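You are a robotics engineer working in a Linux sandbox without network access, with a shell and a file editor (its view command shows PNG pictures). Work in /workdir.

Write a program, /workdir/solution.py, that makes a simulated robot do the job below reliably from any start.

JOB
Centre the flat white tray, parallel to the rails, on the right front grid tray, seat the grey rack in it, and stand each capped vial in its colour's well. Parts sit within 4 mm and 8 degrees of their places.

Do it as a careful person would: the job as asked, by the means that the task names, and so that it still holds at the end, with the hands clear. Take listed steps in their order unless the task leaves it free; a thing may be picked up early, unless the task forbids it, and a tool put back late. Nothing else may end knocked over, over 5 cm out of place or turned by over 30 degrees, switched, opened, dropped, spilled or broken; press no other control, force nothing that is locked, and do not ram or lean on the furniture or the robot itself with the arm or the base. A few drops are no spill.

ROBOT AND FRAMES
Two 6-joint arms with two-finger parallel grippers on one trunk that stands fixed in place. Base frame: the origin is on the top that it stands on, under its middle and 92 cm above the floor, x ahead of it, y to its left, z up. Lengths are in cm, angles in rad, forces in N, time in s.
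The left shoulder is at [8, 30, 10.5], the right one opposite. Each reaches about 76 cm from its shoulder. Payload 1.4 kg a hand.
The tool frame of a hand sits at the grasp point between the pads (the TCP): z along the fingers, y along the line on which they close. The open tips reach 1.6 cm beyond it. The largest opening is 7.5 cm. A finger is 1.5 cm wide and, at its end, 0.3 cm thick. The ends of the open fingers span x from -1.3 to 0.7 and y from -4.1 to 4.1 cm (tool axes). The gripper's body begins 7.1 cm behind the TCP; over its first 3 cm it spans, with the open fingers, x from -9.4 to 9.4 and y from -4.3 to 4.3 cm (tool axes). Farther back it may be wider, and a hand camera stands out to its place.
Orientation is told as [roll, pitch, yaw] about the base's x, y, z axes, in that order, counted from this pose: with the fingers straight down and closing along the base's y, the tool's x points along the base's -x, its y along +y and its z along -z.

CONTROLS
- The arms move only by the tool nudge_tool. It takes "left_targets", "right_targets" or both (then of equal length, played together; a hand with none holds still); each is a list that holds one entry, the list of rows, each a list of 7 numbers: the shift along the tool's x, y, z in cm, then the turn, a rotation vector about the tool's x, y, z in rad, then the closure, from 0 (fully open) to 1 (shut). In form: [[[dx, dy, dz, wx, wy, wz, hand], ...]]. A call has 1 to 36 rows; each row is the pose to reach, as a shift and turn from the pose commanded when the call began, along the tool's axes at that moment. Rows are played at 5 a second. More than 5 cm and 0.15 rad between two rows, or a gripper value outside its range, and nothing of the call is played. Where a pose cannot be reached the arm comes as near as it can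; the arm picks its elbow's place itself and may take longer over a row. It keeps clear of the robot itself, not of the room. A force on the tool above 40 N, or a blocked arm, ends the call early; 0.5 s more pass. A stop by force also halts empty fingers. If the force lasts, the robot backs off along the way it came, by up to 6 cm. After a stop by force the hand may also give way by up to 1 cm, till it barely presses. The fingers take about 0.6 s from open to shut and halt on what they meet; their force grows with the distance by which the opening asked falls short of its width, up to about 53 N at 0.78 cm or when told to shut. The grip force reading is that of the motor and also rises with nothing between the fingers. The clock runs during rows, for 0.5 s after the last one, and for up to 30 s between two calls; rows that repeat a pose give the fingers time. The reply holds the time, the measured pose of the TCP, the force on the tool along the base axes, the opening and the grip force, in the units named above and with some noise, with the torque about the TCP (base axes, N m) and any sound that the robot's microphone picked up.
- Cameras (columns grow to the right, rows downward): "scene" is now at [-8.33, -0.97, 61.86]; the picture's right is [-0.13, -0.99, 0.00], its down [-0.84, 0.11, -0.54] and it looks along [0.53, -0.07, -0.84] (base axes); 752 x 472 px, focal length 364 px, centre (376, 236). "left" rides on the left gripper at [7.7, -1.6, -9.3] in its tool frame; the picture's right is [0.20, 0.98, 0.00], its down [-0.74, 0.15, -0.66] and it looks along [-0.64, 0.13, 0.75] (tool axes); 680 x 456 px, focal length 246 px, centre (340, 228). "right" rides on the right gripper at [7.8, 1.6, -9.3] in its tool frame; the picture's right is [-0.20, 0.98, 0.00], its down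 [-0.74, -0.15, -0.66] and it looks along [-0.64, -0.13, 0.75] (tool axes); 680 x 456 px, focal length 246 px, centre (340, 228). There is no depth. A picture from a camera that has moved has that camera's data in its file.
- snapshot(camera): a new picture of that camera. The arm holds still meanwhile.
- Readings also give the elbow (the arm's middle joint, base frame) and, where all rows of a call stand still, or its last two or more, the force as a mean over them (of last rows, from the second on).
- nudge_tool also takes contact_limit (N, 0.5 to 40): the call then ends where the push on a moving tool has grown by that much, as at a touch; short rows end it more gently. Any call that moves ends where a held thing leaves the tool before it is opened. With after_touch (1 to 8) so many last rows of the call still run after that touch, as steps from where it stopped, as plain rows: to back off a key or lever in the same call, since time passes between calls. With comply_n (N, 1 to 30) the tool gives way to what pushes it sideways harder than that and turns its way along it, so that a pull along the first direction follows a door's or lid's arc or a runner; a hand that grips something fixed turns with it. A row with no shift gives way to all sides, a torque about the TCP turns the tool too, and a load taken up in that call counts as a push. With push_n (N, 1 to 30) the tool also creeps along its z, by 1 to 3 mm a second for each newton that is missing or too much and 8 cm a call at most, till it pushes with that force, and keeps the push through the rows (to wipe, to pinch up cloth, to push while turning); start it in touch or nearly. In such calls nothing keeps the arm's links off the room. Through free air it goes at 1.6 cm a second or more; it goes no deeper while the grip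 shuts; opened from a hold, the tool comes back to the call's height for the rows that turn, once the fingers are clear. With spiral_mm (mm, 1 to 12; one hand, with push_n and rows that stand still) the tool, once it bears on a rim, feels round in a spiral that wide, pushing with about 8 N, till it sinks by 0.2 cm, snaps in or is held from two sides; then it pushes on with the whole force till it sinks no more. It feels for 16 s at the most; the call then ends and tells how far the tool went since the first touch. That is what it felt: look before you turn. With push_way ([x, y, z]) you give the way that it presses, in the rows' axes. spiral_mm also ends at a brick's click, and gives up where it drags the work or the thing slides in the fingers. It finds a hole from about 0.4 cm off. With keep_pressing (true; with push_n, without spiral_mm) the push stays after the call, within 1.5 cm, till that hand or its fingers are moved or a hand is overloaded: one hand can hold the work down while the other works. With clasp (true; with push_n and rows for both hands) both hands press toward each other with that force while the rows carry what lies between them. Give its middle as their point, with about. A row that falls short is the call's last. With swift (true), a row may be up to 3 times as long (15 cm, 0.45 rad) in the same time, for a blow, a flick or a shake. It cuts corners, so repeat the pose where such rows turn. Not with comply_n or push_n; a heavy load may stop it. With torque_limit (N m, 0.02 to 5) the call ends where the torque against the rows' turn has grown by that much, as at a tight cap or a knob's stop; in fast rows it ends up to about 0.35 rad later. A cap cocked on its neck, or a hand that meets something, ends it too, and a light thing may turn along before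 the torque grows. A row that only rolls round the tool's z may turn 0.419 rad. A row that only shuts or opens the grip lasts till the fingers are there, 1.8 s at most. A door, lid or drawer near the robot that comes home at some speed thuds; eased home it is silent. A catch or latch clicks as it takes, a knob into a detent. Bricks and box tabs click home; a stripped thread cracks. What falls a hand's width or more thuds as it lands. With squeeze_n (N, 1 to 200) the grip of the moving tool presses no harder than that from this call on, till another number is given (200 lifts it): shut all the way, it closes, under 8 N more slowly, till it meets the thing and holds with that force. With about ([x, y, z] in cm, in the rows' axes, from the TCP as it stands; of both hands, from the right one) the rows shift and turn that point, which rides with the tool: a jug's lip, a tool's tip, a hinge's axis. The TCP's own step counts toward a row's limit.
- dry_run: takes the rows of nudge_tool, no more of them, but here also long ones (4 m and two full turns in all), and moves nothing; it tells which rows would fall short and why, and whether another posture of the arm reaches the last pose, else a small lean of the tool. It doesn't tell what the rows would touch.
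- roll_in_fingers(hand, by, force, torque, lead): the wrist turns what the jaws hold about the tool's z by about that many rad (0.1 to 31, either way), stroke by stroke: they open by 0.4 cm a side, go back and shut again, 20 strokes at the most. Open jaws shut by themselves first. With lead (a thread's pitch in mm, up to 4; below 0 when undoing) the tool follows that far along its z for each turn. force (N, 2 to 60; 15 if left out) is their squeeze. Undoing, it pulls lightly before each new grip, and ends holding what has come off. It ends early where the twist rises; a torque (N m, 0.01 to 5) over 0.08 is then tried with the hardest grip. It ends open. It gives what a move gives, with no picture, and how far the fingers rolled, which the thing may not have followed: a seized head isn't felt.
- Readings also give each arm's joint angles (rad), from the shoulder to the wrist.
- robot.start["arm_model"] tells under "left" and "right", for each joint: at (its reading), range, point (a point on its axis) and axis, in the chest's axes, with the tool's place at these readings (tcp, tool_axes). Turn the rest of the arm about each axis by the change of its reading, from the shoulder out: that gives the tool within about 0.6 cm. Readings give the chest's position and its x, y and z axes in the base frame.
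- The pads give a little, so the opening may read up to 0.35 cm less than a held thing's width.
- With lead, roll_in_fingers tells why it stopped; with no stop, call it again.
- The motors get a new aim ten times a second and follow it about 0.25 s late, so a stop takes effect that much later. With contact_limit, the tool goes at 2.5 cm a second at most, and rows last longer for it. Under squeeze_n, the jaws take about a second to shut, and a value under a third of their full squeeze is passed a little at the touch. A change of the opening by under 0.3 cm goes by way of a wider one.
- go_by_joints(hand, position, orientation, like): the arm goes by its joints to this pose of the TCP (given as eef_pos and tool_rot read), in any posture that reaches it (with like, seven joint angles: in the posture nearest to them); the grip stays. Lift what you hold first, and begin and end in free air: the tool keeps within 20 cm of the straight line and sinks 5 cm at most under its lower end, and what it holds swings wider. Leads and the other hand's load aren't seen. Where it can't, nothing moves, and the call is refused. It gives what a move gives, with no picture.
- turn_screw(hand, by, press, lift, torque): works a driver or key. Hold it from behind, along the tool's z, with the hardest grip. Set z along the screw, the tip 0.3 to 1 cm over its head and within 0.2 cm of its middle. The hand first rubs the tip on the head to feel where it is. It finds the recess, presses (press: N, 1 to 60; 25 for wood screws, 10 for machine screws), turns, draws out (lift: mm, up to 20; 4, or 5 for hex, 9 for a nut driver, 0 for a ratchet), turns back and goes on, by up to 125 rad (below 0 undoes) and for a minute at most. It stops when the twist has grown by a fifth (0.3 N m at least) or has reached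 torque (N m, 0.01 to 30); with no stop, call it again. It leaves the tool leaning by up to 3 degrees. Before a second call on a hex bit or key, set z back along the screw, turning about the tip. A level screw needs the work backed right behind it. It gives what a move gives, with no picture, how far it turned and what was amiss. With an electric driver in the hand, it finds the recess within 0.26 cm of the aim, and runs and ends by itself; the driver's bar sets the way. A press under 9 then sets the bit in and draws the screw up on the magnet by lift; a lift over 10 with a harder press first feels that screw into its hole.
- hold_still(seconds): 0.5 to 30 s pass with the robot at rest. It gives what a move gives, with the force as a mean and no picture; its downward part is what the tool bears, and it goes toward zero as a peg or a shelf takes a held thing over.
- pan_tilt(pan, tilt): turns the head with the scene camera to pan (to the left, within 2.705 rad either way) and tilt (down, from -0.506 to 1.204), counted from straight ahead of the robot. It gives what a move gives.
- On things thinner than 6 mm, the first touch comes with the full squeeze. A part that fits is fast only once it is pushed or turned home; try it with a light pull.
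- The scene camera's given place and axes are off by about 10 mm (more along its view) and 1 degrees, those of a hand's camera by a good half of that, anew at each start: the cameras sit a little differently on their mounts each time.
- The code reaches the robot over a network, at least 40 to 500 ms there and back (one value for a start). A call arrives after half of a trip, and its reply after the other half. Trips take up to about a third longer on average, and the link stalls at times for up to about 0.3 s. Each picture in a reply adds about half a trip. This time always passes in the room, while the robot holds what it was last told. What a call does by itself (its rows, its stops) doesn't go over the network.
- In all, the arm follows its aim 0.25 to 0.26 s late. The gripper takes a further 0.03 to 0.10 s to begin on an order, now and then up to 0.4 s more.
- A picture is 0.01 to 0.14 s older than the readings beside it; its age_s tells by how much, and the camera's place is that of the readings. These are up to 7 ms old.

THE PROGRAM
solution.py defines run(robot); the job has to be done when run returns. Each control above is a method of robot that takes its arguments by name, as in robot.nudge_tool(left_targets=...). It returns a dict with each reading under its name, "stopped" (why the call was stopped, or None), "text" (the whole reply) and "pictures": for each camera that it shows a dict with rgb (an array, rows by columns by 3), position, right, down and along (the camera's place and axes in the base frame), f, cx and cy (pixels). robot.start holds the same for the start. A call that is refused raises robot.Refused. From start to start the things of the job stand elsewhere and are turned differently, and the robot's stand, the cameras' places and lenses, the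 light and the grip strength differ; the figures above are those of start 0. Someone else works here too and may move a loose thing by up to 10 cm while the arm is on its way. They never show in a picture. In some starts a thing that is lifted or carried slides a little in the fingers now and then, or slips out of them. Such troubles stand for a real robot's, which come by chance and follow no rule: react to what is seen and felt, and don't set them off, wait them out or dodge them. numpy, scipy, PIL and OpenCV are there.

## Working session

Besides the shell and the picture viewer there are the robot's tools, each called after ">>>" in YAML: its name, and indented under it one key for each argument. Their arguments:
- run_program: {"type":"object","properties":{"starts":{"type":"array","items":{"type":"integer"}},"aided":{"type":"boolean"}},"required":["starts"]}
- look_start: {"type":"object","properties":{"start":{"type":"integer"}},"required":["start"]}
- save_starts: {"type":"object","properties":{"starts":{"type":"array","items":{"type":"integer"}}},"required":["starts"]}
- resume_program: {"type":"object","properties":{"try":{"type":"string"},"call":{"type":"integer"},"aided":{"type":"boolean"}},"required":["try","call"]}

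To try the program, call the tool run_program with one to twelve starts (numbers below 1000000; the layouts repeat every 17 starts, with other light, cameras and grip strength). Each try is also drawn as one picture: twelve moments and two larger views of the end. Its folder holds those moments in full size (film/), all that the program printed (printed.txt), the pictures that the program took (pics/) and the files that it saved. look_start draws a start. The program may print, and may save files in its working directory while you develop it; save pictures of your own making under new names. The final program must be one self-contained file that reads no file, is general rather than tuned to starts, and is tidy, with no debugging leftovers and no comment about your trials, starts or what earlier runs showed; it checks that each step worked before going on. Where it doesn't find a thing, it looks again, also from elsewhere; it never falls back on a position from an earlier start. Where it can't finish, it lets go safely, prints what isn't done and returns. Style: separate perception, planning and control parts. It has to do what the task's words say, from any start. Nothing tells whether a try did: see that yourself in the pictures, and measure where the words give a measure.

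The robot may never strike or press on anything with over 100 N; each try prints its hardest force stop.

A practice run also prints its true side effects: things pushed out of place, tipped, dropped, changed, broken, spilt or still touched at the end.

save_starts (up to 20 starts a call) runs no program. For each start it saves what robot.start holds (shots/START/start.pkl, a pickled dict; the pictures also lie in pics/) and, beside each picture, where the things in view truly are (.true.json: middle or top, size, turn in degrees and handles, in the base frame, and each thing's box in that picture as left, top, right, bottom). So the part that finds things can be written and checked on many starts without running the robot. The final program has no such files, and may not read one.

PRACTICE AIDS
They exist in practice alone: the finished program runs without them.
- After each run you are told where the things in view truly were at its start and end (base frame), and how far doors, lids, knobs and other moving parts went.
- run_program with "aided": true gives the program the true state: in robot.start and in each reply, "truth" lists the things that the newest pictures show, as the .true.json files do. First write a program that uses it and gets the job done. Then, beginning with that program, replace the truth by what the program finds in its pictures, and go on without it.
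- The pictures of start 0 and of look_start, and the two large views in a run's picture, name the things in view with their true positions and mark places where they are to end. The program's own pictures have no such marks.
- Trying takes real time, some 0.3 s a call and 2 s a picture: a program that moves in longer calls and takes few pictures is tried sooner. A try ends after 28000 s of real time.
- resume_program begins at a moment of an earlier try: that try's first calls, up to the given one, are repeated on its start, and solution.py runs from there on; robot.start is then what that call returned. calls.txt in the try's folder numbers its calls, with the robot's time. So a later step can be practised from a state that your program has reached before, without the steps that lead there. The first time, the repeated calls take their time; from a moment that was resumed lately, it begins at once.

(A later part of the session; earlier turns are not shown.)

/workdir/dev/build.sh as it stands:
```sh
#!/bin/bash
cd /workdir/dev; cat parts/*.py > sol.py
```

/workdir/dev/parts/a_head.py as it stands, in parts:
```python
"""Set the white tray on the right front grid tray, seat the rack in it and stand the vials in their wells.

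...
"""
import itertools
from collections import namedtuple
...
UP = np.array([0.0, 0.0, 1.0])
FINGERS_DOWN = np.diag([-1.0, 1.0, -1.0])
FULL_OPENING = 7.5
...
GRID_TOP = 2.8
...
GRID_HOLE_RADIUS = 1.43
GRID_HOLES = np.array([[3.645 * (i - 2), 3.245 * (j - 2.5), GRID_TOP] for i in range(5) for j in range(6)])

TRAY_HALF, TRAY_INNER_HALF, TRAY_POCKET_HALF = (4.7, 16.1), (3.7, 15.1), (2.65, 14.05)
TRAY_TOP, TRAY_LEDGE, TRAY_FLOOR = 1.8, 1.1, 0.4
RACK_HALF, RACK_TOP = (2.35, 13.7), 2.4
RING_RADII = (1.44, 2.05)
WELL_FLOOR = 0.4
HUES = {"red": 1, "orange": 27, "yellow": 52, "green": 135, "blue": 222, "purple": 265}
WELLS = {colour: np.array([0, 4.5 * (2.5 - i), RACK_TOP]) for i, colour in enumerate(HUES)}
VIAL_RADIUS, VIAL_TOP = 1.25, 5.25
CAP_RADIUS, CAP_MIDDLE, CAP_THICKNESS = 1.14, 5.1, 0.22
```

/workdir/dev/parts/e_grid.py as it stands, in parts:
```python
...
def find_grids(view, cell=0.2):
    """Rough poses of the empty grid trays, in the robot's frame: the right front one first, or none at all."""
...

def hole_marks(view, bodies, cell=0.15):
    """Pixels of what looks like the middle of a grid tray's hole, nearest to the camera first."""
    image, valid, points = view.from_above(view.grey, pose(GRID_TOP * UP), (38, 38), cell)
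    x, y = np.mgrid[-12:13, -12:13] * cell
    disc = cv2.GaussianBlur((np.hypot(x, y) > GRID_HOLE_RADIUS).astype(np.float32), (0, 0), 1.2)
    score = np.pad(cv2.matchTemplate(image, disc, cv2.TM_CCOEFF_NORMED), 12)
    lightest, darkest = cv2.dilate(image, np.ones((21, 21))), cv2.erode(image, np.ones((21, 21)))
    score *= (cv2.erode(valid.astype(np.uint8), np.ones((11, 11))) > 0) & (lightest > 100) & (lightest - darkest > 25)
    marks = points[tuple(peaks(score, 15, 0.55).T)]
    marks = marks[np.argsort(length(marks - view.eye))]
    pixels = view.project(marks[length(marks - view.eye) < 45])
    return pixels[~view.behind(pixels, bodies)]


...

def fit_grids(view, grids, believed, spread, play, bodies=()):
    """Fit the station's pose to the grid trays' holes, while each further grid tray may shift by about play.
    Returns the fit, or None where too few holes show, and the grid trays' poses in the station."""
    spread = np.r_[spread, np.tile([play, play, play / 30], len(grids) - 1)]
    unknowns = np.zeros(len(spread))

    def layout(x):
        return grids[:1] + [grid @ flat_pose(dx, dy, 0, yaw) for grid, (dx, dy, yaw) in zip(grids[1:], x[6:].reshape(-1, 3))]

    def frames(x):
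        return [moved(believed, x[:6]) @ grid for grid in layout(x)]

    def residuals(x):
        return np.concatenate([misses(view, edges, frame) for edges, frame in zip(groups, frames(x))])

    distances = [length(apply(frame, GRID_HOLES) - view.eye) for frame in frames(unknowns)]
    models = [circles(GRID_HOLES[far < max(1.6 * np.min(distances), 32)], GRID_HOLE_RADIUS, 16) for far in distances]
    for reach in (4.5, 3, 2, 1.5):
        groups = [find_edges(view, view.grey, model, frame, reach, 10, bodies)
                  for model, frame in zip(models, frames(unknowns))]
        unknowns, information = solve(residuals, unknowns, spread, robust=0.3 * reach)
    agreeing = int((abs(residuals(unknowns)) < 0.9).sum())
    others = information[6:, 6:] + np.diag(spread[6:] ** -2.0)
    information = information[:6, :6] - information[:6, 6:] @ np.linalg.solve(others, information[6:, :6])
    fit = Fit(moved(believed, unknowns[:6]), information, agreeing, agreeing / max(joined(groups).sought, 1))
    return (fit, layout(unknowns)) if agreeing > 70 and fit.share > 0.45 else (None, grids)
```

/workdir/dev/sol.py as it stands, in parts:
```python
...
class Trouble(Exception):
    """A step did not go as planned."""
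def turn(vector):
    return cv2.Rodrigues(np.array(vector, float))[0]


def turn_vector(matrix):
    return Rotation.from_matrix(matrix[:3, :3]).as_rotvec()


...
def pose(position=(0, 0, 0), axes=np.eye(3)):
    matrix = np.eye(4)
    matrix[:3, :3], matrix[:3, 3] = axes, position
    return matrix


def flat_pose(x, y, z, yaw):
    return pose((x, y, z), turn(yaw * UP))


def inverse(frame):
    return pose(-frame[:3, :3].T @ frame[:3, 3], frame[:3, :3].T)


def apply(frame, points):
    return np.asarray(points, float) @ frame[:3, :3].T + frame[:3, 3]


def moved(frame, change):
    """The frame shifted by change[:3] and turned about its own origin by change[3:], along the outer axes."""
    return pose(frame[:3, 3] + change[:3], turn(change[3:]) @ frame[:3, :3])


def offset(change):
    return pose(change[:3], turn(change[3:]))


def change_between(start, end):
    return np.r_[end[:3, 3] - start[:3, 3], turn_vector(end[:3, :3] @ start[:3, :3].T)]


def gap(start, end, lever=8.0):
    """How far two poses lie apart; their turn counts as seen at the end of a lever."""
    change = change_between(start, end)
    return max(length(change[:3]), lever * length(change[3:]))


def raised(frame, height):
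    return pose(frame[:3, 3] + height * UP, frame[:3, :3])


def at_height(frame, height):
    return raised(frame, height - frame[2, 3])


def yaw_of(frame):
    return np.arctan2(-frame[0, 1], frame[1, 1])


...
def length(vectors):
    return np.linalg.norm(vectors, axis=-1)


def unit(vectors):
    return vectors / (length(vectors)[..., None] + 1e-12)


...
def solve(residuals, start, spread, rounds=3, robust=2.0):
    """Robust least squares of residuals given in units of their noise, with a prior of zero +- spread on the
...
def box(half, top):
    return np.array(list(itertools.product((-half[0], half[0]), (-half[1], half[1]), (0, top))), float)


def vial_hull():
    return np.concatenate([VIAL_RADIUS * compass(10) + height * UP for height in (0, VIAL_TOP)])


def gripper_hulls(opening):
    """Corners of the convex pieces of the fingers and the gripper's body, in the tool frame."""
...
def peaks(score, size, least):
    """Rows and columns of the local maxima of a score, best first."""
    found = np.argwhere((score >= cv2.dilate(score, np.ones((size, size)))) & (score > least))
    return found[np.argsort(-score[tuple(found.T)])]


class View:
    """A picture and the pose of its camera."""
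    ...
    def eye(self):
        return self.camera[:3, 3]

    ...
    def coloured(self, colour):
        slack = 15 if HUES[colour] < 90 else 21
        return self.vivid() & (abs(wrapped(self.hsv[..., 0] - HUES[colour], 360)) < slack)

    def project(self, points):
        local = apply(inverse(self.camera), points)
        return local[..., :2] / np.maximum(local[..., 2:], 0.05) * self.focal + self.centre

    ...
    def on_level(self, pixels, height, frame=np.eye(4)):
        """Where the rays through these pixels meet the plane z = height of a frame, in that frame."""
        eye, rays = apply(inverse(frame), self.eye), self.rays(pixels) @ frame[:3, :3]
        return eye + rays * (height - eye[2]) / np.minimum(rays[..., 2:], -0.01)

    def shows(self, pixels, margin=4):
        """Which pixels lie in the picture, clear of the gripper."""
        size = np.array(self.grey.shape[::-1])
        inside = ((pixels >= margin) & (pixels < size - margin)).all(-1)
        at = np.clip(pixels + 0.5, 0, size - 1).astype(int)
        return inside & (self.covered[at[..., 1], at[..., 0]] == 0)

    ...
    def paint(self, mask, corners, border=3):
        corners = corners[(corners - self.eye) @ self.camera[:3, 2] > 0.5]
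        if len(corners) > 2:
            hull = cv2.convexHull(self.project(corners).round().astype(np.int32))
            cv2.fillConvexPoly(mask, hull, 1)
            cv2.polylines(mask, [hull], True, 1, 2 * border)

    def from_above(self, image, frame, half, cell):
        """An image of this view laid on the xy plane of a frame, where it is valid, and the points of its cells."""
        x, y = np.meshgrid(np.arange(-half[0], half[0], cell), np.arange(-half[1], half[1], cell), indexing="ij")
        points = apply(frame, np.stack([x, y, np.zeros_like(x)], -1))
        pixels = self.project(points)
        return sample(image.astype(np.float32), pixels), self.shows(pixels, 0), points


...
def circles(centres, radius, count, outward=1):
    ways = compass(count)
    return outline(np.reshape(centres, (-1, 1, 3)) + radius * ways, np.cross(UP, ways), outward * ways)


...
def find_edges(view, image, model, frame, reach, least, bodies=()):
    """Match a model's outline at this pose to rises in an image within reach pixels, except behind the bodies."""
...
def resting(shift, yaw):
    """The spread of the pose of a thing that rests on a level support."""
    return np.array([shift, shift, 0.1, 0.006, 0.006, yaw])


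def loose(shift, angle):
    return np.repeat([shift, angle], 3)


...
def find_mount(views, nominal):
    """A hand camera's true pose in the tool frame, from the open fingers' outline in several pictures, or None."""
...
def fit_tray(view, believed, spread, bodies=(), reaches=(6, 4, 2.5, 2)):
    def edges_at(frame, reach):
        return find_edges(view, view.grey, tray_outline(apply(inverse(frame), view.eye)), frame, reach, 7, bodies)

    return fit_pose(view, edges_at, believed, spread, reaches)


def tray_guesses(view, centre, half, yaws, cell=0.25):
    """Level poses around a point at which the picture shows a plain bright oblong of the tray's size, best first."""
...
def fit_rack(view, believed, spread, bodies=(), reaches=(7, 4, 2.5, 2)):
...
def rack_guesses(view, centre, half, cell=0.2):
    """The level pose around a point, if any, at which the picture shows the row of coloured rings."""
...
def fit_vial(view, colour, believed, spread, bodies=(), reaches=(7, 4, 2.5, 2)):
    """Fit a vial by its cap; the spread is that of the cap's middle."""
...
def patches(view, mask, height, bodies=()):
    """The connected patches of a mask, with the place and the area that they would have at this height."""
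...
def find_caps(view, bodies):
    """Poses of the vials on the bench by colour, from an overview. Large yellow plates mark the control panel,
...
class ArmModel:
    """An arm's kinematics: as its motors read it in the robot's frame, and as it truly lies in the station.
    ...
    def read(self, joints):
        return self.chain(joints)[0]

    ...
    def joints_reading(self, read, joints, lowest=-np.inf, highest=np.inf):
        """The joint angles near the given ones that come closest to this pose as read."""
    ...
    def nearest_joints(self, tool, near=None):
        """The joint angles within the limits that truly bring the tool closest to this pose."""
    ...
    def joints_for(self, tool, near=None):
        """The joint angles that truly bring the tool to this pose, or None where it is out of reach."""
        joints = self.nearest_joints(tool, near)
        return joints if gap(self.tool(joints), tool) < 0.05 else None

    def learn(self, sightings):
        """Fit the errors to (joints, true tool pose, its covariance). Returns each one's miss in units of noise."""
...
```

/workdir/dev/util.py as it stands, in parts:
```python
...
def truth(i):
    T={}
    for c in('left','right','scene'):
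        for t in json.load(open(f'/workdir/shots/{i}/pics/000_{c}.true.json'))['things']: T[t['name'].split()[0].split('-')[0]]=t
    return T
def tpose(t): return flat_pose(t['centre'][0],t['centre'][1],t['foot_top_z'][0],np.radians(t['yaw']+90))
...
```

View /workdir/pics/a.png

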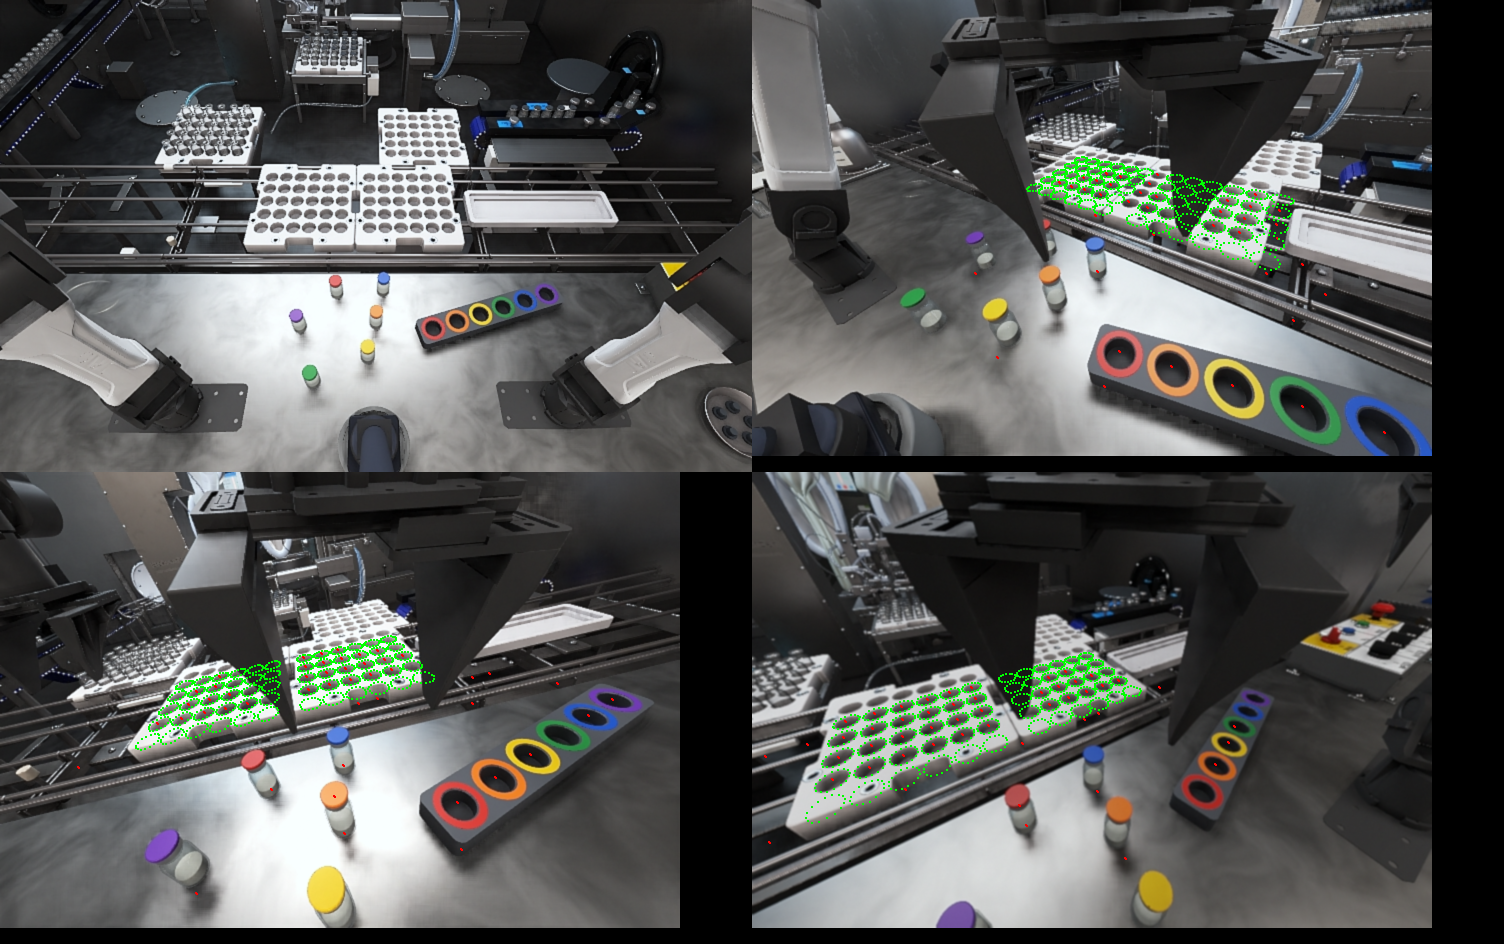

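```bash
cd /workdir/dev; python - <<'E'
p='/workdir/dev/parts/e_grid.py'; s=open(p).read()
a=s.index('def hole_marks'); b=s.index('def fit_grids')
s=s[:a]+'''def hole_marks(view, cell=0.15):
    """Pixels of what looks like the middle of a grid tray's hole, nearest to the camera first."""
    image, valid, points = view.from_above(view.grey, pose(GRID_TOP * UP), (38, 38), cell)
    x, y = np.mgrid[-12:13, -12:13] * cell
    disc = cv2.GaussianBlur((np.hypot(x, y) > GRID_HOLE_RADIUS).astype(np.float32), (0, 0), 1.2)
    score = np.pad(cv2.matchTemplate(image, disc, cv2.TM_CCOEFF_NORMED), 12)
    lightest, darkest = cv2.dilate(image, np.ones((21, 21))), cv2.erode(image, np.ones((21, 21)))
    score *= (cv2.erode(valid.astype(np.uint8), np.ones((11, 11))) > 0) & (lightest > 100) & (lightest - darkest > 25)
    marks = points[tuple(peaks(score, 15, 0.55).T)]
    marks = marks[np.argsort(length(marks - view.eye))]
    return view.project(marks[length(marks - view.eye) < 45])


def match_holes(view, grids, spread):
    """The pose of the station, within spread of where it is believed, that lays the most holes on marks."""
    holes = np.concatenate([apply(grid, GRID_HOLES) for grid in grids])
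    marks = hole_marks(view)
    seen = view.on_level(marks, GRID_TOP)

    def distances(frame):
        return length(view.on_level(marks, GRID_TOP, frame)[:, None] - holes)

    def lattice_from(seed):
        change = np.r_[seed - holes[length(holes - seed).argmin()], 0, 0, 0]
        for radius, slack in ((5.5, 1.1), (11, 0.9), (60, 0.8), (60, 0.4)):
            apart = distances(offset(change))
            used = (apart.min(1) < slack) & (length(seen - seed) < radius)
            matched = holes[apart.argmin(1)[used]]
            change, _ = solve(lambda x: (view.project(apply(offset(x), matched)) - marks[used]).ravel() / 2,
                              change, spread, 2)
        return offset(change)

    def merit(frame):
        marked, points = distances(frame).min(0) < 0.8, apply(frame, holes)
        plain = view.shows(view.project(points), 15) & (length(points - view.eye) < 32)
        doubt = np.square(change_between(np.eye(4), frame) / spread).sum()
        return marked.sum() - 0.6 * (plain & ~marked).sum() - 0.15 * doubt

    in_lattice = (abs(length(seen[:, None] - seen) - GRID_PITCH[:2].mean()) < 0.9).sum(1) > 2
    seeds = seen[in_lattice & (distances(np.eye(4)).min(1) < 3)][:18:3]
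    shifts = [pose(GRID_PITCH * (i, j, 0)) for i in range(-3, 4) for j in range(-3, 4)]
    return max((lattice @ shift for lattice in map(lattice_from, seeds) for shift in shifts), key=merit,
               default=np.eye(4))


'''+s[b:]
open(p,'w').write(s)
p='/workdir/dev/parts/a_head.py'; s=open(p).read()
s=s.replace('''GRID_HOLES = np.array([[3.645 * (i - 2), 3.245 * (j - 2.5), GRID_TOP] for i in range(5) for j in range(6)])''','''GRID_PITCH = np.array([3.645, 3.245, 0])
GRID_HOLES = np.array([GRID_PITCH * (i - 2, j - 2.5, 0) + GRID_TOP * UP for i in range(5) for j in range(6)])''');open(p,'w').write(s)
E
sed -i "s/; print('  ',deg(change_between(read,g@S.*$//" t16.py; bash build.sh; python t16.py 004_start2 004_start9 004_start10 | grep '^1'
```

```text
13 [ 2.  1.  2. 36.  2.  3.  1.  2.  2.  1.  2. 53. 13.] 2.5698556900024414
13 [ 2.6  1.1  2.3  1.7  1.2  2.1  3.1  0.8  2.6  1.3  1.5  1.3 12.6] 5.014954566955566
14 [ 1.  2.  1.  3.  3.  2.  2.  1. 37.  1.  2.  1.  2.  1.] 2.862966775894165
14 [1.2 1.5 0.7 3.  3.2 2.1 1.6 1.4 0.5 1.5 2.  1.3 2.2 1.1] 5.5336012840271
14 [28.  3.  2. 33. 46. 13. 41. 15.  4.  2.  8. 33. 18.  8.] 2.912014961242676
14 [12.8  3.2  2.3  1.5 13.7 11.7 10.8 14.6  3.1  2.9  7.8  5.9 17.5  8. ] 5.709648847579956
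14 [ 2.  3. 11.  9.  7.  4. 69.  6.  6. 14.  5.  2.  5. 13.] 3.116420030593872
14 [ 2.3  3.  10.7  9.1  6.2  3.9 10.   6.5  5.8 13.1  4.4  2.8  5.6 11.7] 6.298689365386963
12 [ 1.  3. 34.  2.  3. 33.  1.  1.  2.  2.  3.  2.] 2.6470413208007812
14 [1.3 3.4 2.1 2.1 2.6 3.9 4.  4.1 1.1 1.2 1.7 3.  3.2 2.3] 5.8013975620269775
14 [3. 1. 2. 1. 0. 1. 1. 0. 1. 2. 1. 1. 2. 2.] 3.4800074100494385
14 [2.6 1.3 1.8 1.4 0.4 1.  0.9 0.4 1.2 1.6 1.  1.4 1.7 1.8] 6.976695537567139
```

```bash
cd /workdir/dev; python - <<'E'
p='/workdir/dev/parts/e_grid.py'; s=open(p).read()
a=s.index('    def merit(frame):'); b=s.index('def fit_grids')
s=s[:a]+'''    def merit(frame):
        near = holes[length(apply(frame, holes) - view.eye) < 42]
        edges = find_edges(view, view.grey, circles(near, GRID_HOLE_RADIUS, 12), frame, 2.5, 12)
        return len(edges.points) - 0.6 * edges.sought - 2 * np.square(change_between(np.eye(4), frame) / spread).sum()

    in_lattice = (abs(length(seen[:, None] - seen) - GRID_PITCH[:2].mean()) < 0.9).sum(1) > 2
    seeds = seen[in_lattice & (distances(np.eye(4)).min(1) < 3)][:18:3]
    lattice = max(map(lattice_from, seeds), key=lambda frame: (distances(frame) < 0.4).sum(), default=np.eye(4))
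    return max((lattice @ pose(GRID_PITCH * (i, j, 0)) for i in range(-3, 4) for j in range(-3, 4)), key=merit)


'''+s[b:]
open(p,'w').write(s)
E
bash build.sh; python t16.py 004_start2 004_start9 004_start10 | grep '^1'
```

```text
13 [ 2.  1.  2.  1.  2.  3.  1.  3.  2.  2.  1. 53. 13.] 2.502673864364624
13 [ 2.6  1.1  2.3  1.7  1.2  2.1  3.1  0.8  2.6  1.3  1.5  1.3 12.6] 5.009793281555176
14 [1. 2. 1. 3. 3. 2. 2. 1. 1. 2. 2. 1. 2. 1.] 2.61260724067688
14 [1.2 1.5 0.7 3.  3.2 2.1 1.6 1.4 0.5 1.5 2.  1.3 2.2 1.1] 5.135797500610352
14 [15.  3.  2.  2. 14. 11. 11. 15.  4.  3.  8.  6. 18.  8.] 2.708284854888916
14 [12.9  3.1  2.3  1.4 13.6 11.5 10.8 14.6  3.2  2.9  7.8  5.8 17.5  7.9] 5.276554346084595
14 [ 2.  3. 11.  9.  6.  4. 10.  7.  6. 14.  4.  3.  6. 12.] 2.7587616443634033
14 [ 2.3  3.  10.7  9.1  6.2  3.9 10.   6.5  5.8 13.1  4.4  2.8  5.6 11.7] 5.3722310066223145
13 [1. 3. 2. 2. 2. 4. 4. 1. 1. 2. 2. 3. 2.] 2.299293279647827
14 [1.3 3.4 2.2 2.1 2.6 3.9 4.  4.1 1.1 1.3 1.7 2.8 3.2 2.2] 4.842625617980957
14 [3. 1. 2. 1. 0. 1. 1. 0. 1. 2. 1. 1. 2. 2.] 2.909158945083618
14 [2.6 1.3 1.8 1.4 0.4 1.  0.9 0.4 1.2 1.6 1.  1.4 1.7 1.8] 5.690995216369629
```

```bash
cd /workdir/dev; cat > parts/g_world.py <<'E'
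# --- What is known of the station ---------------------------------------------------------------------

class Thing:
    """A part of the job: its shape, where it belongs on its support, and where it was last seen."""

    radius = 0.0
    least_share, least_agreeing = 0.5, 40

    def __init__(self, name, support, place):
        self.name, self.support, self.place = name, support, pose(place)
        self.pose = None
        self.placed = False

    def goal(self):
        return self.support.pose @ self.place if self.support else self.place

    def solid(self):
        return Solid(self.pose, self.half, self.top, self.radius)

    def corners(self):
        return box(self.half, self.top)

    def trusts(self, fit):
        return fit.share >= self.least_share and fit.agreeing >= self.least_agreeing


class Tray(Thing):
    half, top = TRAY_HALF, TRAY_TOP
    least_share = 0.6

    def fit(self, *arguments):
        return fit_tray(*arguments)

    def guesses(self, view, centre, half, bodies):
        return tray_guesses(view, centre, half, np.radians(np.arange(-45, 46, 3)))


class Rack(Thing):
    half, top = RACK_HALF, RACK_TOP
    least_share = 0.45

    def fit(self, *arguments):
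        return fit_rack(*arguments)

    def guesses(self, view, centre, half, bodies):
        return rack_guesses(view, centre, half)


class Vial(Thing):
    half, top, radius = (0, 0), VIAL_TOP, VIAL_RADIUS
    least_share, least_agreeing = 0.6, 14

    def __init__(self, colour, rack):
        super().__init__(f"{colour} vial", rack, WELLS[colour] - WELL_DEPTH * UP)
        self.colour = colour

    def corners(self):
        return vial_hull()

    def fit(self, view, *arguments):
        return fit_vial(view, self.colour, *arguments)

    def guesses(self, view, centre, half, bodies):
        caps = patches(view, view.coloured(self.colour), centre[2] + CAP_MIDDLE, bodies)
        return [pose(cap.place - CAP_MIDDLE * UP) for cap in caps
                if 1.5 < cap.area < 10 and length(cap.place[:2] - centre[:2]) < half]


class Station:
    """The grid trays and the job's things."""

    def __init__(self):
        self.grids = []
        self.tray = Tray("white tray", None, GRID_TOP * UP)
        self.rack = Rack("grey rack", self.tray, TRAY_FLOOR * UP)
        self.vials = [Vial(colour, self.rack) for colour in HUES]
        self.things = [self.tray, self.rack] + self.vials

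    def known(self, *left_out):
        return [thing for thing in self.things if thing.pose is not None and thing not in left_out]

    def hiding(self, thing):
        """The corners of the things that may hide parts of this one, or of the grid trays."""
        later = self.things[self.things.index(thing) + 1:] if thing else self.things
        return [apply(other.pose, other.corners()) for other in self.known() if other in later and thing not in self.vials]

    def found_in(self, view):
        """Find the grid trays in a view given in the robot's frame. Returns that frame's pose in the station as
        this camera has it, or None."""
        grids = find_grids(view)
        if not grids:
            return None
        rough = inverse(grids[0])
        view.camera = rough @ view.camera
        fit, self.grids = fit_grids(view, [rough @ grid for grid in grids], np.eye(4), loose(2, 0.03), 0.6)
        return fit and inverse(fit.pose) @ rough

    def seen_pose(self, view, spread=loose(0.3, 0.01)):
        """The station's own pose as this view has it, or None."""
        fit, _ = fit_grids(view, self.grids, np.eye(4), spread, 0.03, self.hiding(None))
        return fit and fit.pose

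    def track(self, view, thing, spread):
        """Refine a thing's pose, known within spread. Tells whether the view shows it there."""
        fit = thing.fit(view, thing.pose, spread, self.hiding(thing))
        if thing.trusts(fit):
            thing.pose = fit.pose
        return thing.trusts(fit)

    def locate(self, view, thing, centre, half):
        """Look for a thing that rests level around a point. Tells whether the view shows it."""
        rack = [apply(self.rack.pose, self.rack.corners())] if self.rack.pose is not None else []
        fits = [thing.fit(view, guess, resting(1, 0.05), self.hiding(thing))
                for guess in thing.guesses(view, np.array(centre, float), half, rack)]
        best = max(filter(thing.trusts, fits), key=lambda fit: fit.agreeing * fit.share, default=None)
        if best:
            thing.pose = best.pose
        return best is not None

    def survey(self, view):
        """Look over the whole bench for the things whose place is not known."""
        for thing, centre, half in ((self.tray, (0, -20, 0), 25), (self.rack, (-25, 0, 0), 45)):
            if thing.pose is None:
                self.locate(view, thing, centre, half)
        if self.rack.pose is not None:
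            caps = find_caps(view, [apply(thing.pose, thing.corners()) for thing in self.known()])
            for vial in self.vials:
                if vial.pose is None:
                    vial.pose = caps.get(vial.colour)

    def sighting(self, view, mount, spread):
        """The true pose of the tool that carries this view's camera, and its covariance; or None."""
        fit, self.grids = fit_grids(view, self.grids, match_holes(view, self.grids, spread), loose(1, 0.03), 0.05)
        if fit is None:
            return None
        tool = inverse(fit.pose) @ view.camera @ inverse(mount)
        to_tool = np.eye(6)
        to_tool[:3, 3:] = np.cross(tool[:3, 3], np.eye(3))
        return tool, to_tool @ np.linalg.inv(fit.information + 1e-3 * np.eye(6)) @ to_tool.T


E
cat > parts/i_plan.py <<'E'
# --- Clearance and paths ------------------------------------------------------------------------------

def cloud(hulls, count=6):
    """Points along the lines between the corners of convex bodies."""
    return np.concatenate([np.linspace(a, b, count) for hull in hulls for a, b in itertools.combinations(hull, 2)])


@functools.lru_cache(maxsize=None)
def hand_cloud(opening):
    camera = list(itertools.product((5.0, 10.8), (-3.8, 3.8), (-7.4, -13)))
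    wrist = list(itertools.product((-8.4, -0.4), (-4, 4), (-11, -22)))
    return cloud(gripper_hulls(opening) + [camera, wrist])


def clearance(points, solids):
    """The least distance of the points from the solids."""
    least = np.inf
    for solid in solids:
        local = apply(inverse(solid.pose), points)
        beside = length(np.maximum(abs(local[:, :2]) - solid.half, 0)) - solid.radius
        above = np.maximum(local[:, 2] - solid.top, -local[:, 2])
        least = min(least, np.hypot(np.maximum(beside, 0), np.maximum(above, 0)).min())
    return least


def bench_up_to(height):
    return Solid(pose(-10 * UP), (200, 200), 10 + height, 0)


def eased(count):
    """Shares of a way, from its start to its end, that begin and end gently."""
    shares = np.linspace(0, 1, int(count) + 3)
    return shares ** 2 * (3 - 2 * shares)


def line(model, joints, end, step=2.0):
    """Joint angles that lead the tool straight to a pose."""
    start, path = model.tool(joints), [joints]
    for share in eased(gap(start, end, 25) / step)[1:]:
        path.append(model.nearest_joints(moved(start, share * change_between(start, end)), path[-1]))
    return path


def sweep(model, start, end):
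    """Joint angles that swing the arm to another posture while the tool's height and lean change evenly."""
    first, last, path = model.tool(start), model.tool(end), []
    for share in eased(max(gap(first, last, 30) / 2.4, abs(end - start).max() / 0.08)):
        joints, level = start + share * (end - start), first[2] + share * (last[2] - first[2])
        tool = model.tool(joints)
        tool = moved(tool, np.r_[0, 0, 0, np.cross(tool[:3, :3] @ unit(level[:3]), UP)])
        path.append(model.nearest_joints(at_height(tool, level[3]), joints))
    return path


def route(model, start, end, points, solids):
    """A path up, across and down to another posture, just high enough for these points of the tool to pass."""
    options = []
    for height in np.arange(8, 22, 1.5):
        up, down = (line(model, joints, raised(model.tool(joints), max(0, height - model.tool(joints)[2, 3])))
                    for joints in (start, end))
        across = sweep(model, up[-1], down[-1])
        room = min(clearance(apply(model.tool(joints), points), solids + [bench_up_to(VIAL_TOP)]) for joints in across)
        options.append((room - 0.01 * height, up + across + down[::-1]))
        if room > 1.8:
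            break
    return max(options, key=lambda option: option[0])[1]


# --- Postures for looking -----------------------------------------------------------------------------

def tool_axes(yaw, tilt):
    """Fingers down, turned by yaw, and leaning toward the camera's side by tilt."""
    return turn(np.radians(yaw) * UP) @ FINGERS_DOWN @ turn((0, np.radians(tilt), 0))


def overview_posture(model, point, yaw, solids):
    """Joint angles at which the hand camera looks down on a point, about square to the given yaw; or None."""
    for aside, tilt in sorted(itertools.product((0, -20, 20, -45, 45, -80, 80), (-10, -25, -40)),
                              key=lambda option: abs(option[0]) - 0.5 * option[1]):
        tool = pose(point, tool_axes(np.degrees(yaw) + aside, tilt)) @ pose((-2.5, 0, -12))
        joints = model.joints_for(tool)
        if joints is not None and clearance(apply(tool, hand_cloud(FULL_OPENING)), solids) > 1.5:
            return joints
    return None


def calibration_postures(model, grids, solids, count):
    """Joint angles, as unlike each other as may be, at which the hand camera sees a front grid tray."""
    options = []
    for grid, yaw, tilt, distance in itertools.product(grids[:2], range(-100, 101, 20), (5, -25), (-2, 8, 16, 24)):
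        tool = grid @ flat_pose(0, 0, 13, np.radians(yaw)) @ pose((-distance, 0, 0), tool_axes(0, tilt))
        if tool[0, 3] < 2 and clearance(apply(tool, hand_cloud(FULL_OPENING)), solids) > 3:
            options.append(model.joints_for(tool))
    options = np.reshape([joints for joints in options if joints is not None], (-1, 6))
    if len(options) < count:
        return []
    chosen = [options[length(options - options.mean(0)).argmin()]]
    while len(chosen) < count:
        chosen.append(options[length((options[:, None] - chosen) * (2, 1, 1, 1, 1, 0.7)).min(1).argmax()])
    return sorted(chosen, key=lambda joints: yaw_of(model.tool(joints)))


# --- Grips --------------------------------------------------------------------------------------------

def grip_at(x, y, tips, yaw, tilt):
    """The tool's pose in a thing's frame, with the pads over (x, y) and the fingertips' lowest corner at tips."""
    height = tips + 0.8 * np.cos(np.radians(tilt)) + 0.72 * abs(np.sin(np.radians(tilt)))
    return pose((x, y, height), tool_axes(yaw, tilt)) @ pose(-0.8 * UP)


# How a kind of thing is handled: its grips with their costs, the turns that leave it unchanged, its width in the
# grip, the openings for taking and leaving it, the squeeze, and how deep it sinks into its place.
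Handling = namedtuple("Handling", "grips spins width taking leaving squeeze depth")
HANDLING = {
    Tray: Handling([(0.05 * abs(tilt) + 0.4 * abs(y), grip_at(-4.2, y, TRAY_LEDGE + 0.05, yaw, tilt))
                    for y in (0, -2.5, 2.5) for yaw in (90, -90) for tilt in (10, 0, -10, -20, -30)],
                   [np.eye(4)], 1.0, 2.4, 2.2, 200, 0.0),
    Rack: Handling([(0.02 * abs(tilt) + 0.5 * abs(y), grip_at(0, y, 1.0, yaw, tilt))
                    for y in (0, -2.5, 2.5) for yaw in (90, -90) for tilt in (10, 0, -10, -20, -30)],
                   [np.eye(4)], 2 * RACK_HALF[0], 6.6, 5.8, 200, TRAY_LEDGE - TRAY_FLOOR),
    Vial: Handling([(0.0006 * (tilt + 10) ** 2, grip_at(0, 0, WELL_DEPTH + 0.3, 0, tilt)) for tilt in (0, -10, -20, -30)],
                   [flat_pose(0, 0, 0, yaw) for yaw in np.radians(np.arange(-180, 180, 15))],
                   2 * VIAL_RADIUS, 4.4, 3.4, 30, WELL_DEPTH)}

Plan = namedtuple("Plan", "cost hand grip spin")


def stance_cost(model, tool, opening, solids):
    """How awkward it is to work with the tool at this pose; infinite where it cannot be done."""
    room = clearance(apply(tool, hand_cloud(opening)), solids)
    low = model.joints_for(tool) if room > 0.3 else None
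    high = model.joints_for(raised(tool, 4), low) if low is not None else None
    if high is None:
        return np.inf
    margins = np.minimum(high - model.lowest, model.highest - high)
    return 3 * max(0, 1.5 - room) ** 2 + 10 * np.square(np.maximum(0, (0.2, 0.2, 0.45, 0.1, 0.2, 0.25) - margins)).sum()


def plan_transfer(models, handling, start, start_solids, goal, goal_solids):
    """The best hand, grip and spin for taking a thing from one pose to another, or None."""
    plans = []
    for (hand, model), (grip_cost, grip) in itertools.product(models.items(), handling.grips):
        taking = [stance_cost(model, start @ spin @ grip, handling.taking, start_solids) for spin in handling.spins]
        if min(taking) < np.inf:
            leaving = [stance_cost(model, goal @ spin @ grip, handling.leaving, goal_solids) for spin in handling.spins]
            first, last = handling.spins[np.argmin(taking)], handling.spins[np.argmin(leaving)]
            plans.append(Plan(grip_cost + min(taking) + min(leaving), hand, first @ grip, last @ inverse(first)))
    return min((plan for plan in plans if plan.cost < np.inf), key=lambda plan: plan.cost, default=None)


E
python - <<'E'
p='/workdir/dev/parts/a_head.py'; s=open(p).read()
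s=s.replace('WELL_FLOOR = 0.4','WELL_DEPTH = 2.0').replace('import itertools','import functools\nimport itertools')
s=s.replace('CAP_RADIUS, CAP_MIDDLE, CAP_THICKNESS = 1.14, 5.1, 0.22\n','''CAP_RADIUS, CAP_MIDDLE, CAP_THICKNESS = 1.14, 5.1, 0.22

# An upright box, grown sideways by a radius.
Solid = namedtuple("Solid", "pose half top radius")
''')
open(p,'w').write(s)
E
bash build.sh; cat > t18.py <<'E'
from util import *
def desc(T):
    yaw=yaw_of(T); R=FINGERS_DOWN@turn(-yaw*UP)@T[:3,:3]; return '%d/%d'%(round(np.degrees(yaw)),round(np.degrees(turn_vector(R)[1])))
for i in range(17):
    T=truth(i); st=start(i); g=pose(tpose(T['central'])[:3,3]); S=Station(); M={}
    for h in('left','right'): M[h]=ArmModel(st['arm_model'][h],st['chest position']); M[h].robot=inverse(g)
    S.tray.pose=inverse(g)@tpose(T['flat']); S.rack.pose=inverse(g)@tpose(T['grey'])
    for v in S.vials:
        if v.colour in T: v.pose=inverse(g)@pose(tpose(T[v.colour])[:3,3])
    fixed=[Solid(inverse(g)@pose((x,y,0)),(0,0),top,r) for x,y,top,r in((0,0,60,4.5),(0,0,5,6),(6,30,14,6),(6,-30,14,6))]+[bench_up_to(0)]
    t=time.time(); o=[len(calibration_postures(m,[np.eye(4),pose((0,22.2,0))],fixed,8)) for m in M.values()]
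    for th in S.known():
        p=plan_transfer(M,HANDLING[type(th)],th.pose,fixed+[x.solid() for x in S.known(th)],th.goal(),fixed+[x.solid() for x in S.known(th,S.tray,S.rack)])
        o.append(th.name[0]+':'+('RELAY' if p is None else '%s %.1f %s>%s'%(p.hand[0],p.cost,desc(th.pose@p.grip),desc(th.goal()@p.spin@p.grip).split('/')[0])))
        th.pose=th.goal()
    print(i,*o,round(time.time()-t),sep=' | ',flush=True)
E
python t18.py
```

```text
0 | 8 | 8 | w:r 0.6 90/0>90 | g:r 1.2 94/-20>90 | r:l 0.2 -135/-20>-30 | o:r 0.2 -15/-30>60 | y:r 0.4 105/-30>75 | g:RELAY | b:r 0.1 -30/-20>75 | p:r 0.0 -15/-10>90 | 9
1 | 8 | 8 | w:r 0.4 -90/0>-90 | g:r 0.8 -95/0>-90 | r:r 0.0 -30/-10>-45 | o:r 0.0 -45/-10>90 | y:r 0.0 15/-10>-75 | g:r 0.0 -15/-10>-90 | b:r 0.0 -60/-10>-90 | p:r 0.0 30/-10>-105 | 10
2 | 8 | 8 | w:r 0.6 90/0>90 | g:r 1.2 107/-20>90 | r:l 0.2 -135/-20>-30 | o:r 0.2 60/-30>60 | y:r 0.2 75/-30>75 | g:r 0.1 105/-20>75 | b:r 0.1 -30/-20>75 | p:r 0.0 75/-10>90 | 10
3 | 8 | 8 | w:r 1.2 90/-10>90 | g:r 1.4 104/-30>90 | r:l 0.1 -105/-20>-60 | o:l 0.3 -150/-30>-90 | y:r 0.2 75/-30>60 | g:l 2.6 -90/-30>-15 | b:r 0.1 0/-20>75 | p:r 0.1 75/-20>75 | 10
4 | 8 | 8 | w:r 1.3 90/-10>90 | g:r 1.4 93/-30>90 | r:l 0.1 -90/-20>-60 | o:l 0.3 -135/-30>-90 | y:r 0.2 60/-30>60 | g:r 0.2 30/-30>75 | b:r 0.1 30/-20>75 | p:r 0.2 45/-30>75 | 9
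5 | 8 | 8 | w:r 0.4 90/0>90 | g:RELAY | r:l 0.2 -165/-30>-45 | o:r 0.2 -30/-30>75 | y:r 0.1 -30/-20>75 | g:r 0.1 0/-20>75 | b:r 0.0 -45/-10>90 | p:r 0.0 -15/-10>90 | 11
6 | 8 | 8 | w:r 1.4 -90/-20>-90 | g:r 0.8 -73/0>-90 | r:r 0.0 -45/-10>-45 | o:r 0.1 -30/-10>-75 | y:RELAY | g:r 0.0 0/-10>-75 | b:r 0.0 -75/-10>-75 | p:r 0.0 -60/-10>-75 | 9
7 | 8 | 8 | w:r 0.6 90/0>90 | g:r 1.2 79/-20>90 | r:l 0.2 -120/-20>-30 | o:r 0.2 -15/-30>60 | y:r 0.2 60/-30>75 | g:r 1.0 120/-30>75 | b:r 0.1 -45/-20>75 | p:r 0.1 15/-20>75 | 10
8 | 8 | 8 | w:r 0.4 90/0>90 | g:r 0.9 -102/0>-90 | r:l 0.2 -135/-30>-45 | o:r 0.2 -15/-30>75 | y:r 0.1 30/-20>75 | g:r 0.1 -180/-20>75 | b:r 0.0 -45/-10>90 | p:r 0.2 30/-30>75 | 12
9 | 8 | 8 | w:r 1.3 90/-10>90 | g:r 1.4 82/-30>90 | r:l 0.1 -120/-20>-60 | o:l 0.3 -135/-30>-90 | y:r 0.2 -30/-30>60 | g:r 0.2 15/-30>75 | b:r 0.1 0/-20>75 | p:RELAY | 11
10 | 8 | 8 | w:r 2.3 90/-30>90 | g:l 1.2 -86/-20>-90 | r:l 0.0 -150/-10>-60 | o:l 0.1 -135/-20>-90 | y:l 0.1 -120/-20>-75 | b:l 0.2 -135/-30>-60 | p:l 2.2 -75/-30>-15 | 9
11 | 8 | 8 | w:r 0.4 -90/0>-90 | g:RELAY | r:r 0.0 -30/-10>30 | o:r 0.0 -45/-10>90 | y:r 0.0 -180/-10>90 | g:r 0.2 165/-30>75 | b:r 0.0 15/-10>-90 | p:r 0.0 -30/-10>-90 | 11
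12 | 8 | 8 | w:r 0.4 90/0>90 | g:r 0.9 -90/0>-90 | r:l 0.2 -135/-30>-45 | o:r 0.2 30/-30>75 | y:r 0.1 0/-20>75 | g:RELAY | b:r 0.0 -30/-10>90 | p:r 0.0 45/-10>90 | 12
13 | 8 | 8 | w:r 0.4 -90/0>-90 | g:r 0.8 76/0>90 | r:r 0.0 90/-10>45 | o:r 0.0 30/-10>90 | y:r 0.0 -30/-10>90 | g:r 0.0 -180/-10>-75 | b:r 0.0 -30/-10>-90 | p:r 0.0 60/-10>-90 | 11
14 | 8 | 8 | w:r 0.4 -90/0>-90 | g:r 0.8 -105/0>-90 | r:r 0.2 135/-30>-15 | o:r 0.1 -60/-20>75 | y:r 0.1 45/-20>75 | g:r 0.2 45/-30>75 | b:r 0.0 15/-10>90 | p:r 0.0 -30/-10>-75 | 13
15 | 8 | 8 | w:r 1.4 -90/-20>-90 | g:r 0.8 -69/0>-90 | r:r 0.0 60/-10>-45 | o:r 3.0 -45/0>-90 | y:r 0.0 -45/-10>-75 | g:r 0.0 -180/-10>-75 | b:r 0.0 -60/-10>-75 | p:r 0.0 -45/-10>-75 | 11
16 | 8 | 8 | w:r 2.3 90/-30>90 | g:l 1.2 -120/-20>-90 | r:l 0.0 -90/-10>-60 | o:l 0.1 -135/-20>-90 | y:l 0.2 -105/-20>-75 | b:l 0.2 -105/-30>-60 | p:r 0.2 15/-30>75 | 9
```

```bash
cd /workdir/dev; cat > parts/k_arm.py <<'E'
# ======================================================================================================
# Control
# ======================================================================================================

class Arm:
    """Moves one arm truly to where it is wanted, though its joints are soft and have friction."""

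    FRICTION = np.array([0.006, 0.019, 0.013, 0.015, 0.011, 0.013])
    ROWS_A_CALL = 30

    def __init__(self, robot, hand):
        self.robot, self.hand = robot, hand
        self.model = ArmModel(robot.start["arm_model"][hand], robot.start["chest position"])
        self.note(robot.start)
        self.aim, self.aim_is_known = self.joints, False
        self.lags = np.array([-self.FRICTION, self.FRICTION])
        self.opening = FULL_OPENING
        self.given_mount = inverse(self.model.read(self.joints)) @ View(robot.start["pictures"][hand]).camera
        self.mount = self.given_mount

    @property
    def tool(self):
        return self.model.tool(self.joints)

    def note(self, reply):
        """Take in a reply's readings. The tool's pose is read more finely than the joints are."""
        axes = Rotation.from_euler("xyz", reply[f"{self.hand}_tool_rot"]).as_matrix() @ FINGERS_DOWN
        rough = np.array(reply[f"{self.hand}_joint angles"])[self.model.used]
        self.joints = self.model.joints_reading(pose(reply[f"{self.hand}_eef_pos"], axes), rough)
        self.width = reply[f"{self.hand}_width"]

    def look(self):
        view = View(self.robot.snapshot(camera=self.hand)["pictures"][self.hand])
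        self.joints = self.model.joints_reading(view.camera @ inverse(self.given_mount), self.joints)
        return self.set_in_station(view, self.joints)

    def set_in_station(self, view, joints):
        """Give a view of this hand its true camera pose, and mark what the gripper covers."""
        tool = self.model.tool(joints)
        view.camera = tool @ self.mount
        view.covered[:] = 0
        for hull in gripper_hulls(self.width):
            view.paint(view.covered, apply(tool, hull))
        return view

    def play(self, aims, **options):
        """Aim the motors at these joint angles, one row for each."""
        steps = []
        for before, after in zip([self.aim] + aims, aims):
            steps += list(np.linspace(before, after, 2 + int(gap(*map(self.model.read, (before, after)), 33) / 4.6))[1:])
        while steps:
            start, rows = inverse(self.model.read(self.aim)), []
            while steps and len(rows) < self.ROWS_A_CALL and (not rows or length(np.array(rows[-1][3:6])) < 2.8):
                self.aim = steps.pop(0)
                change = change_between(np.eye(4), start @ self.model.read(self.aim))
                rows.append(change.tolist() + [1 - self.opening / FULL_OPENING])
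            reply = self.robot.nudge_tool(**{f"{self.hand}_targets": [rows]}, **options)
            self.note(reply)
            if reply["stopped"]:
                self.aim, self.aim_is_known = self.joints, False
                raise Trouble(f"the {self.hand} arm was stopped: {reply['stopped']}")

    def follow(self, path, learning=True):
        """Lead the joints along a path, aiming beyond it by what friction holds each of them back. At the end the
        aim returns to the middle of that play, so that the arm stands still."""
        begun, at, ways, aims = self.joints, self.joints, np.zeros(6), []
        for joints in path:
            turning = abs(joints - at) > 5e-4
            ways, at = np.where(turning, np.sign(joints - at), ways), np.where(turning, joints, at)
            aims.append(joints + self.lags.mean(0) + ways * (self.lags[1] - self.lags[0]) / 2)
        self.play(aims + [aims[-1]] * 2 + [path[-1] + self.lags.mean(0)])
        for side, way in enumerate((-1, 1) if learning else ()):
            lag = way * np.clip(way * (aims[-1] - self.joints), -0.3 * self.FRICTION, 2.3 * self.FRICTION)
            self.lags[side] = np.where(ways == way, lag, self.lags[side])

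    def reach(self, tool, tolerance=np.inf, step=2.0):
        """Go straight to a pose through free air, and correct until within tolerance."""
        path = line(self.model, self.joints, tool, step)
        self.follow(path)
        for _ in range(6):
            if not tolerance < gap(self.tool, tool) < 1.5:
                break
            self.follow(path[-1:])
        if gap(self.tool, tool) > max(0.4, min(tolerance, 2.0)):
            raise Trouble(f"the {self.hand} hand fell short of its aim")

    def lower(self, tool):
        """Go gently toward a pose where something may be met. Returns how far above it the tool stays."""
        self.follow(line(self.model, self.joints, tool, 0.4), learning=False)
        return self.tool[2, 3] - tool[2, 3]

    def lift(self, height, step=1.0):
        self.follow(line(self.model, self.joints, raised(self.tool, height), step))

    def set_opening(self, opening, **options):
        self.opening = opening
        self.play([self.aim] * 3, **options)

    def renew_aim(self):
        """After a stop the motors' aim is not known; in free air it can be set anew."""
        if not self.aim_is_known:
            self.aim, read = self.joints, self.model.read(self.joints)
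            self.note(self.robot.go_by_joints(
                hand=self.hand, position=read[:3, 3].tolist(),
                orientation=Rotation.from_matrix(read[:3, :3] @ FINGERS_DOWN).as_euler("xyz").tolist(),
                like=np.insert(self.aim, np.flatnonzero(~self.model.used), 0).tolist()))
            self.aim_is_known = True


E
cat > rec.py <<'E'


# ---- development only ----
import pickle, time, traceback
np.set_printoptions(precision=2, suppress=True, linewidth=200)
class Recorder:
    def __init__(self, robot):
        self._robot, self.start, self.Refused, self.calls, self.truth = robot, robot.start, robot.Refused, [], {}
        self._keep(robot.start); self.pics = 0
    def _keep(self, reply):
        for t in reply.get("truth") or []:
            self.truth[t["name"].split()[0].split("-")[0]] = dict(t, call=len(self.calls))
    def __getattr__(self, name):
        def call(**kw):
            try:
                reply = getattr(self._robot, name)(**kw)
            except self.Refused as e:
                self.calls.append((name, kw, str(e))); raise
            slim = dict(reply); slim["pictures"] = {k: {a: b for a, b in v.items() if a != "rgb"} for k, v in (reply.get("pictures") or {}).items()}
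            self.calls.append((name, kw, slim)); self._keep(reply)
            return reply
        return call
    def save(self):
        pickle.dump((self.start, self.calls), open("log.pkl", "wb"))
E
cat > exp1.py <<'E'
def run(robot):
    robot = Recorder(robot)
    try: experiment(robot)
    except Exception: traceback.print_exc()
    robot.save()
def experiment(robot):
    S = Station(); arms = {h: Arm(robot, h) for h in ("left", "right")}
    def park(a):
        q = np.array([-1.3, 0.2, 1.35, 1.45, np.pi / 2, 0])
        a.follow(route(a.model, a.joints, q, hand_cloud(7.5), []))
    for a in arms.values():
        a.renew_aim(); park(a); print(a.tool[:3, 3])
    robot.pan_tilt(pan=robot.start["head pan, tilt"][0], tilt=0.98)
    v = View(robot.snapshot(camera="scene")["pictures"]["scene"]); given = v.camera
    frame = S.found_in(v); v.camera = frame @ given; S.survey(v)
    print([(t.name, t.pose[:2, 3]) for t in S.known()])
    out = {}
    for h, a in arms.items():
        a.model.robot = flat_pose(*frame[:2, 3], 0, yaw_of(frame))
        fixed = [Solid(a.model.robot @ pose((x, y, 0)), (0, 0), top, r) for x, y, top, r in ((0, 0, 60, 4.5), (6, 30, 14, 6), (6, -30, 14, 6))]
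        looks = []
        for q in calibration_postures(a.model, S.grids, fixed, 9):
            a.follow(route(a.model, a.joints, q, hand_cloud(7.5), fixed)); e = a.joints - q; j = a.joints
            looks.append((a.look(), a.joints)); print(h, (e * 1e3).round(1), ((a.joints - j) * 1e3).round(1))
        a.mount = find_mount([v for v, _ in looks], a.given_mount)
        for spread in (loose(3, .08), loose(.4, .015)):
            sight = [(q, S.sighting(a.set_in_station(v, q), a.mount, spread)) for v, q in looks]
            print(a.model.learn([(q, *s) for q, s in sight if s]))
        print(a.model.errors[:3], np.degrees(a.model.errors[3:12]), a.model.errors[18:21])
        # touch the grid's top between holes with shut fingers
        a.set_opening(1.0)
        g = S.grids[0 if h == "right" else 1]
        for yaw in (60 if h == "right" else -60,):
            T = g @ grip_at(-9.3, 5, GRID_TOP, yaw, -10)
            a.follow(route(a.model, a.joints, a.model.joints_for(raised(T, 4)), hand_cloud(1.0), fixed))
            n = len(robot.calls); a.reach(raised(T, 1.0), 0.04); print("fine", len(robot.calls) - n, change_between(a.tool, raised(T, 1.0)))
            seen = S.seen_pose(a.look()); print("station", change_between(T, seen @ T)); T = seen @ T
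            n = len(robot.calls); a.reach(raised(T, 0.4), 0.04); print("fine", len(robot.calls) - n, change_between(a.tool, raised(T, 0.4)))
            for d in (0.2, 0, -0.2, -0.4, -0.8):
                a.lower(raised(T, d)); print("touch", d, change_between(T, a.tool)[:3], robot.calls[-1][2][h + "_wrist_force"])
            a.lift(5)
        a.set_opening(7.5)
        if h == "right":
            T = a.model.robot @ pose((25, -15, 12), tool_axes(45, -10))
            a.follow(route(a.model, a.joints, a.model.joints_for(T), hand_cloud(7.5), fixed))
            m = ArmModel(robot.start["arm_model"][h], robot.start["chest position"]); rng = np.random.default_rng(0); probes = []
            while len(probes) < 150:
                c = [(0, 0), (6, -30)][len(probes) % 2]; an = rng.uniform(-1.2, 1.4); r = rng.uniform(7, 15)
                T = pose((c[0] + r * np.cos(an), c[1] + r * np.sin(an), rng.choice([2.6, 4, 8, 13])), tool_axes(rng.uniform(-180, 180), rng.choice([0, -10, -20, -30])))
                q = m.joints_for(T)
                if q is None: continue
                rows = [change_between(np.eye(4), inverse(m.read(a.aim)) @ m.read(a.aim + s * (q - a.aim))).tolist() + [0.3] for s in (0.33, 0.66, 1)]
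                try: r = robot.dry_run(right_targets=[rows])
                except robot.Refused as e: r = {"text": "refused " + str(e)}
                probes.append((T, q, r))
            pickle.dump(probes, open("probes.pkl", "wb"))
        park(a)
E
bash build.sh; cat sol.py rec.py exp1.py > ../solution.py
```

```text
(no output)
```

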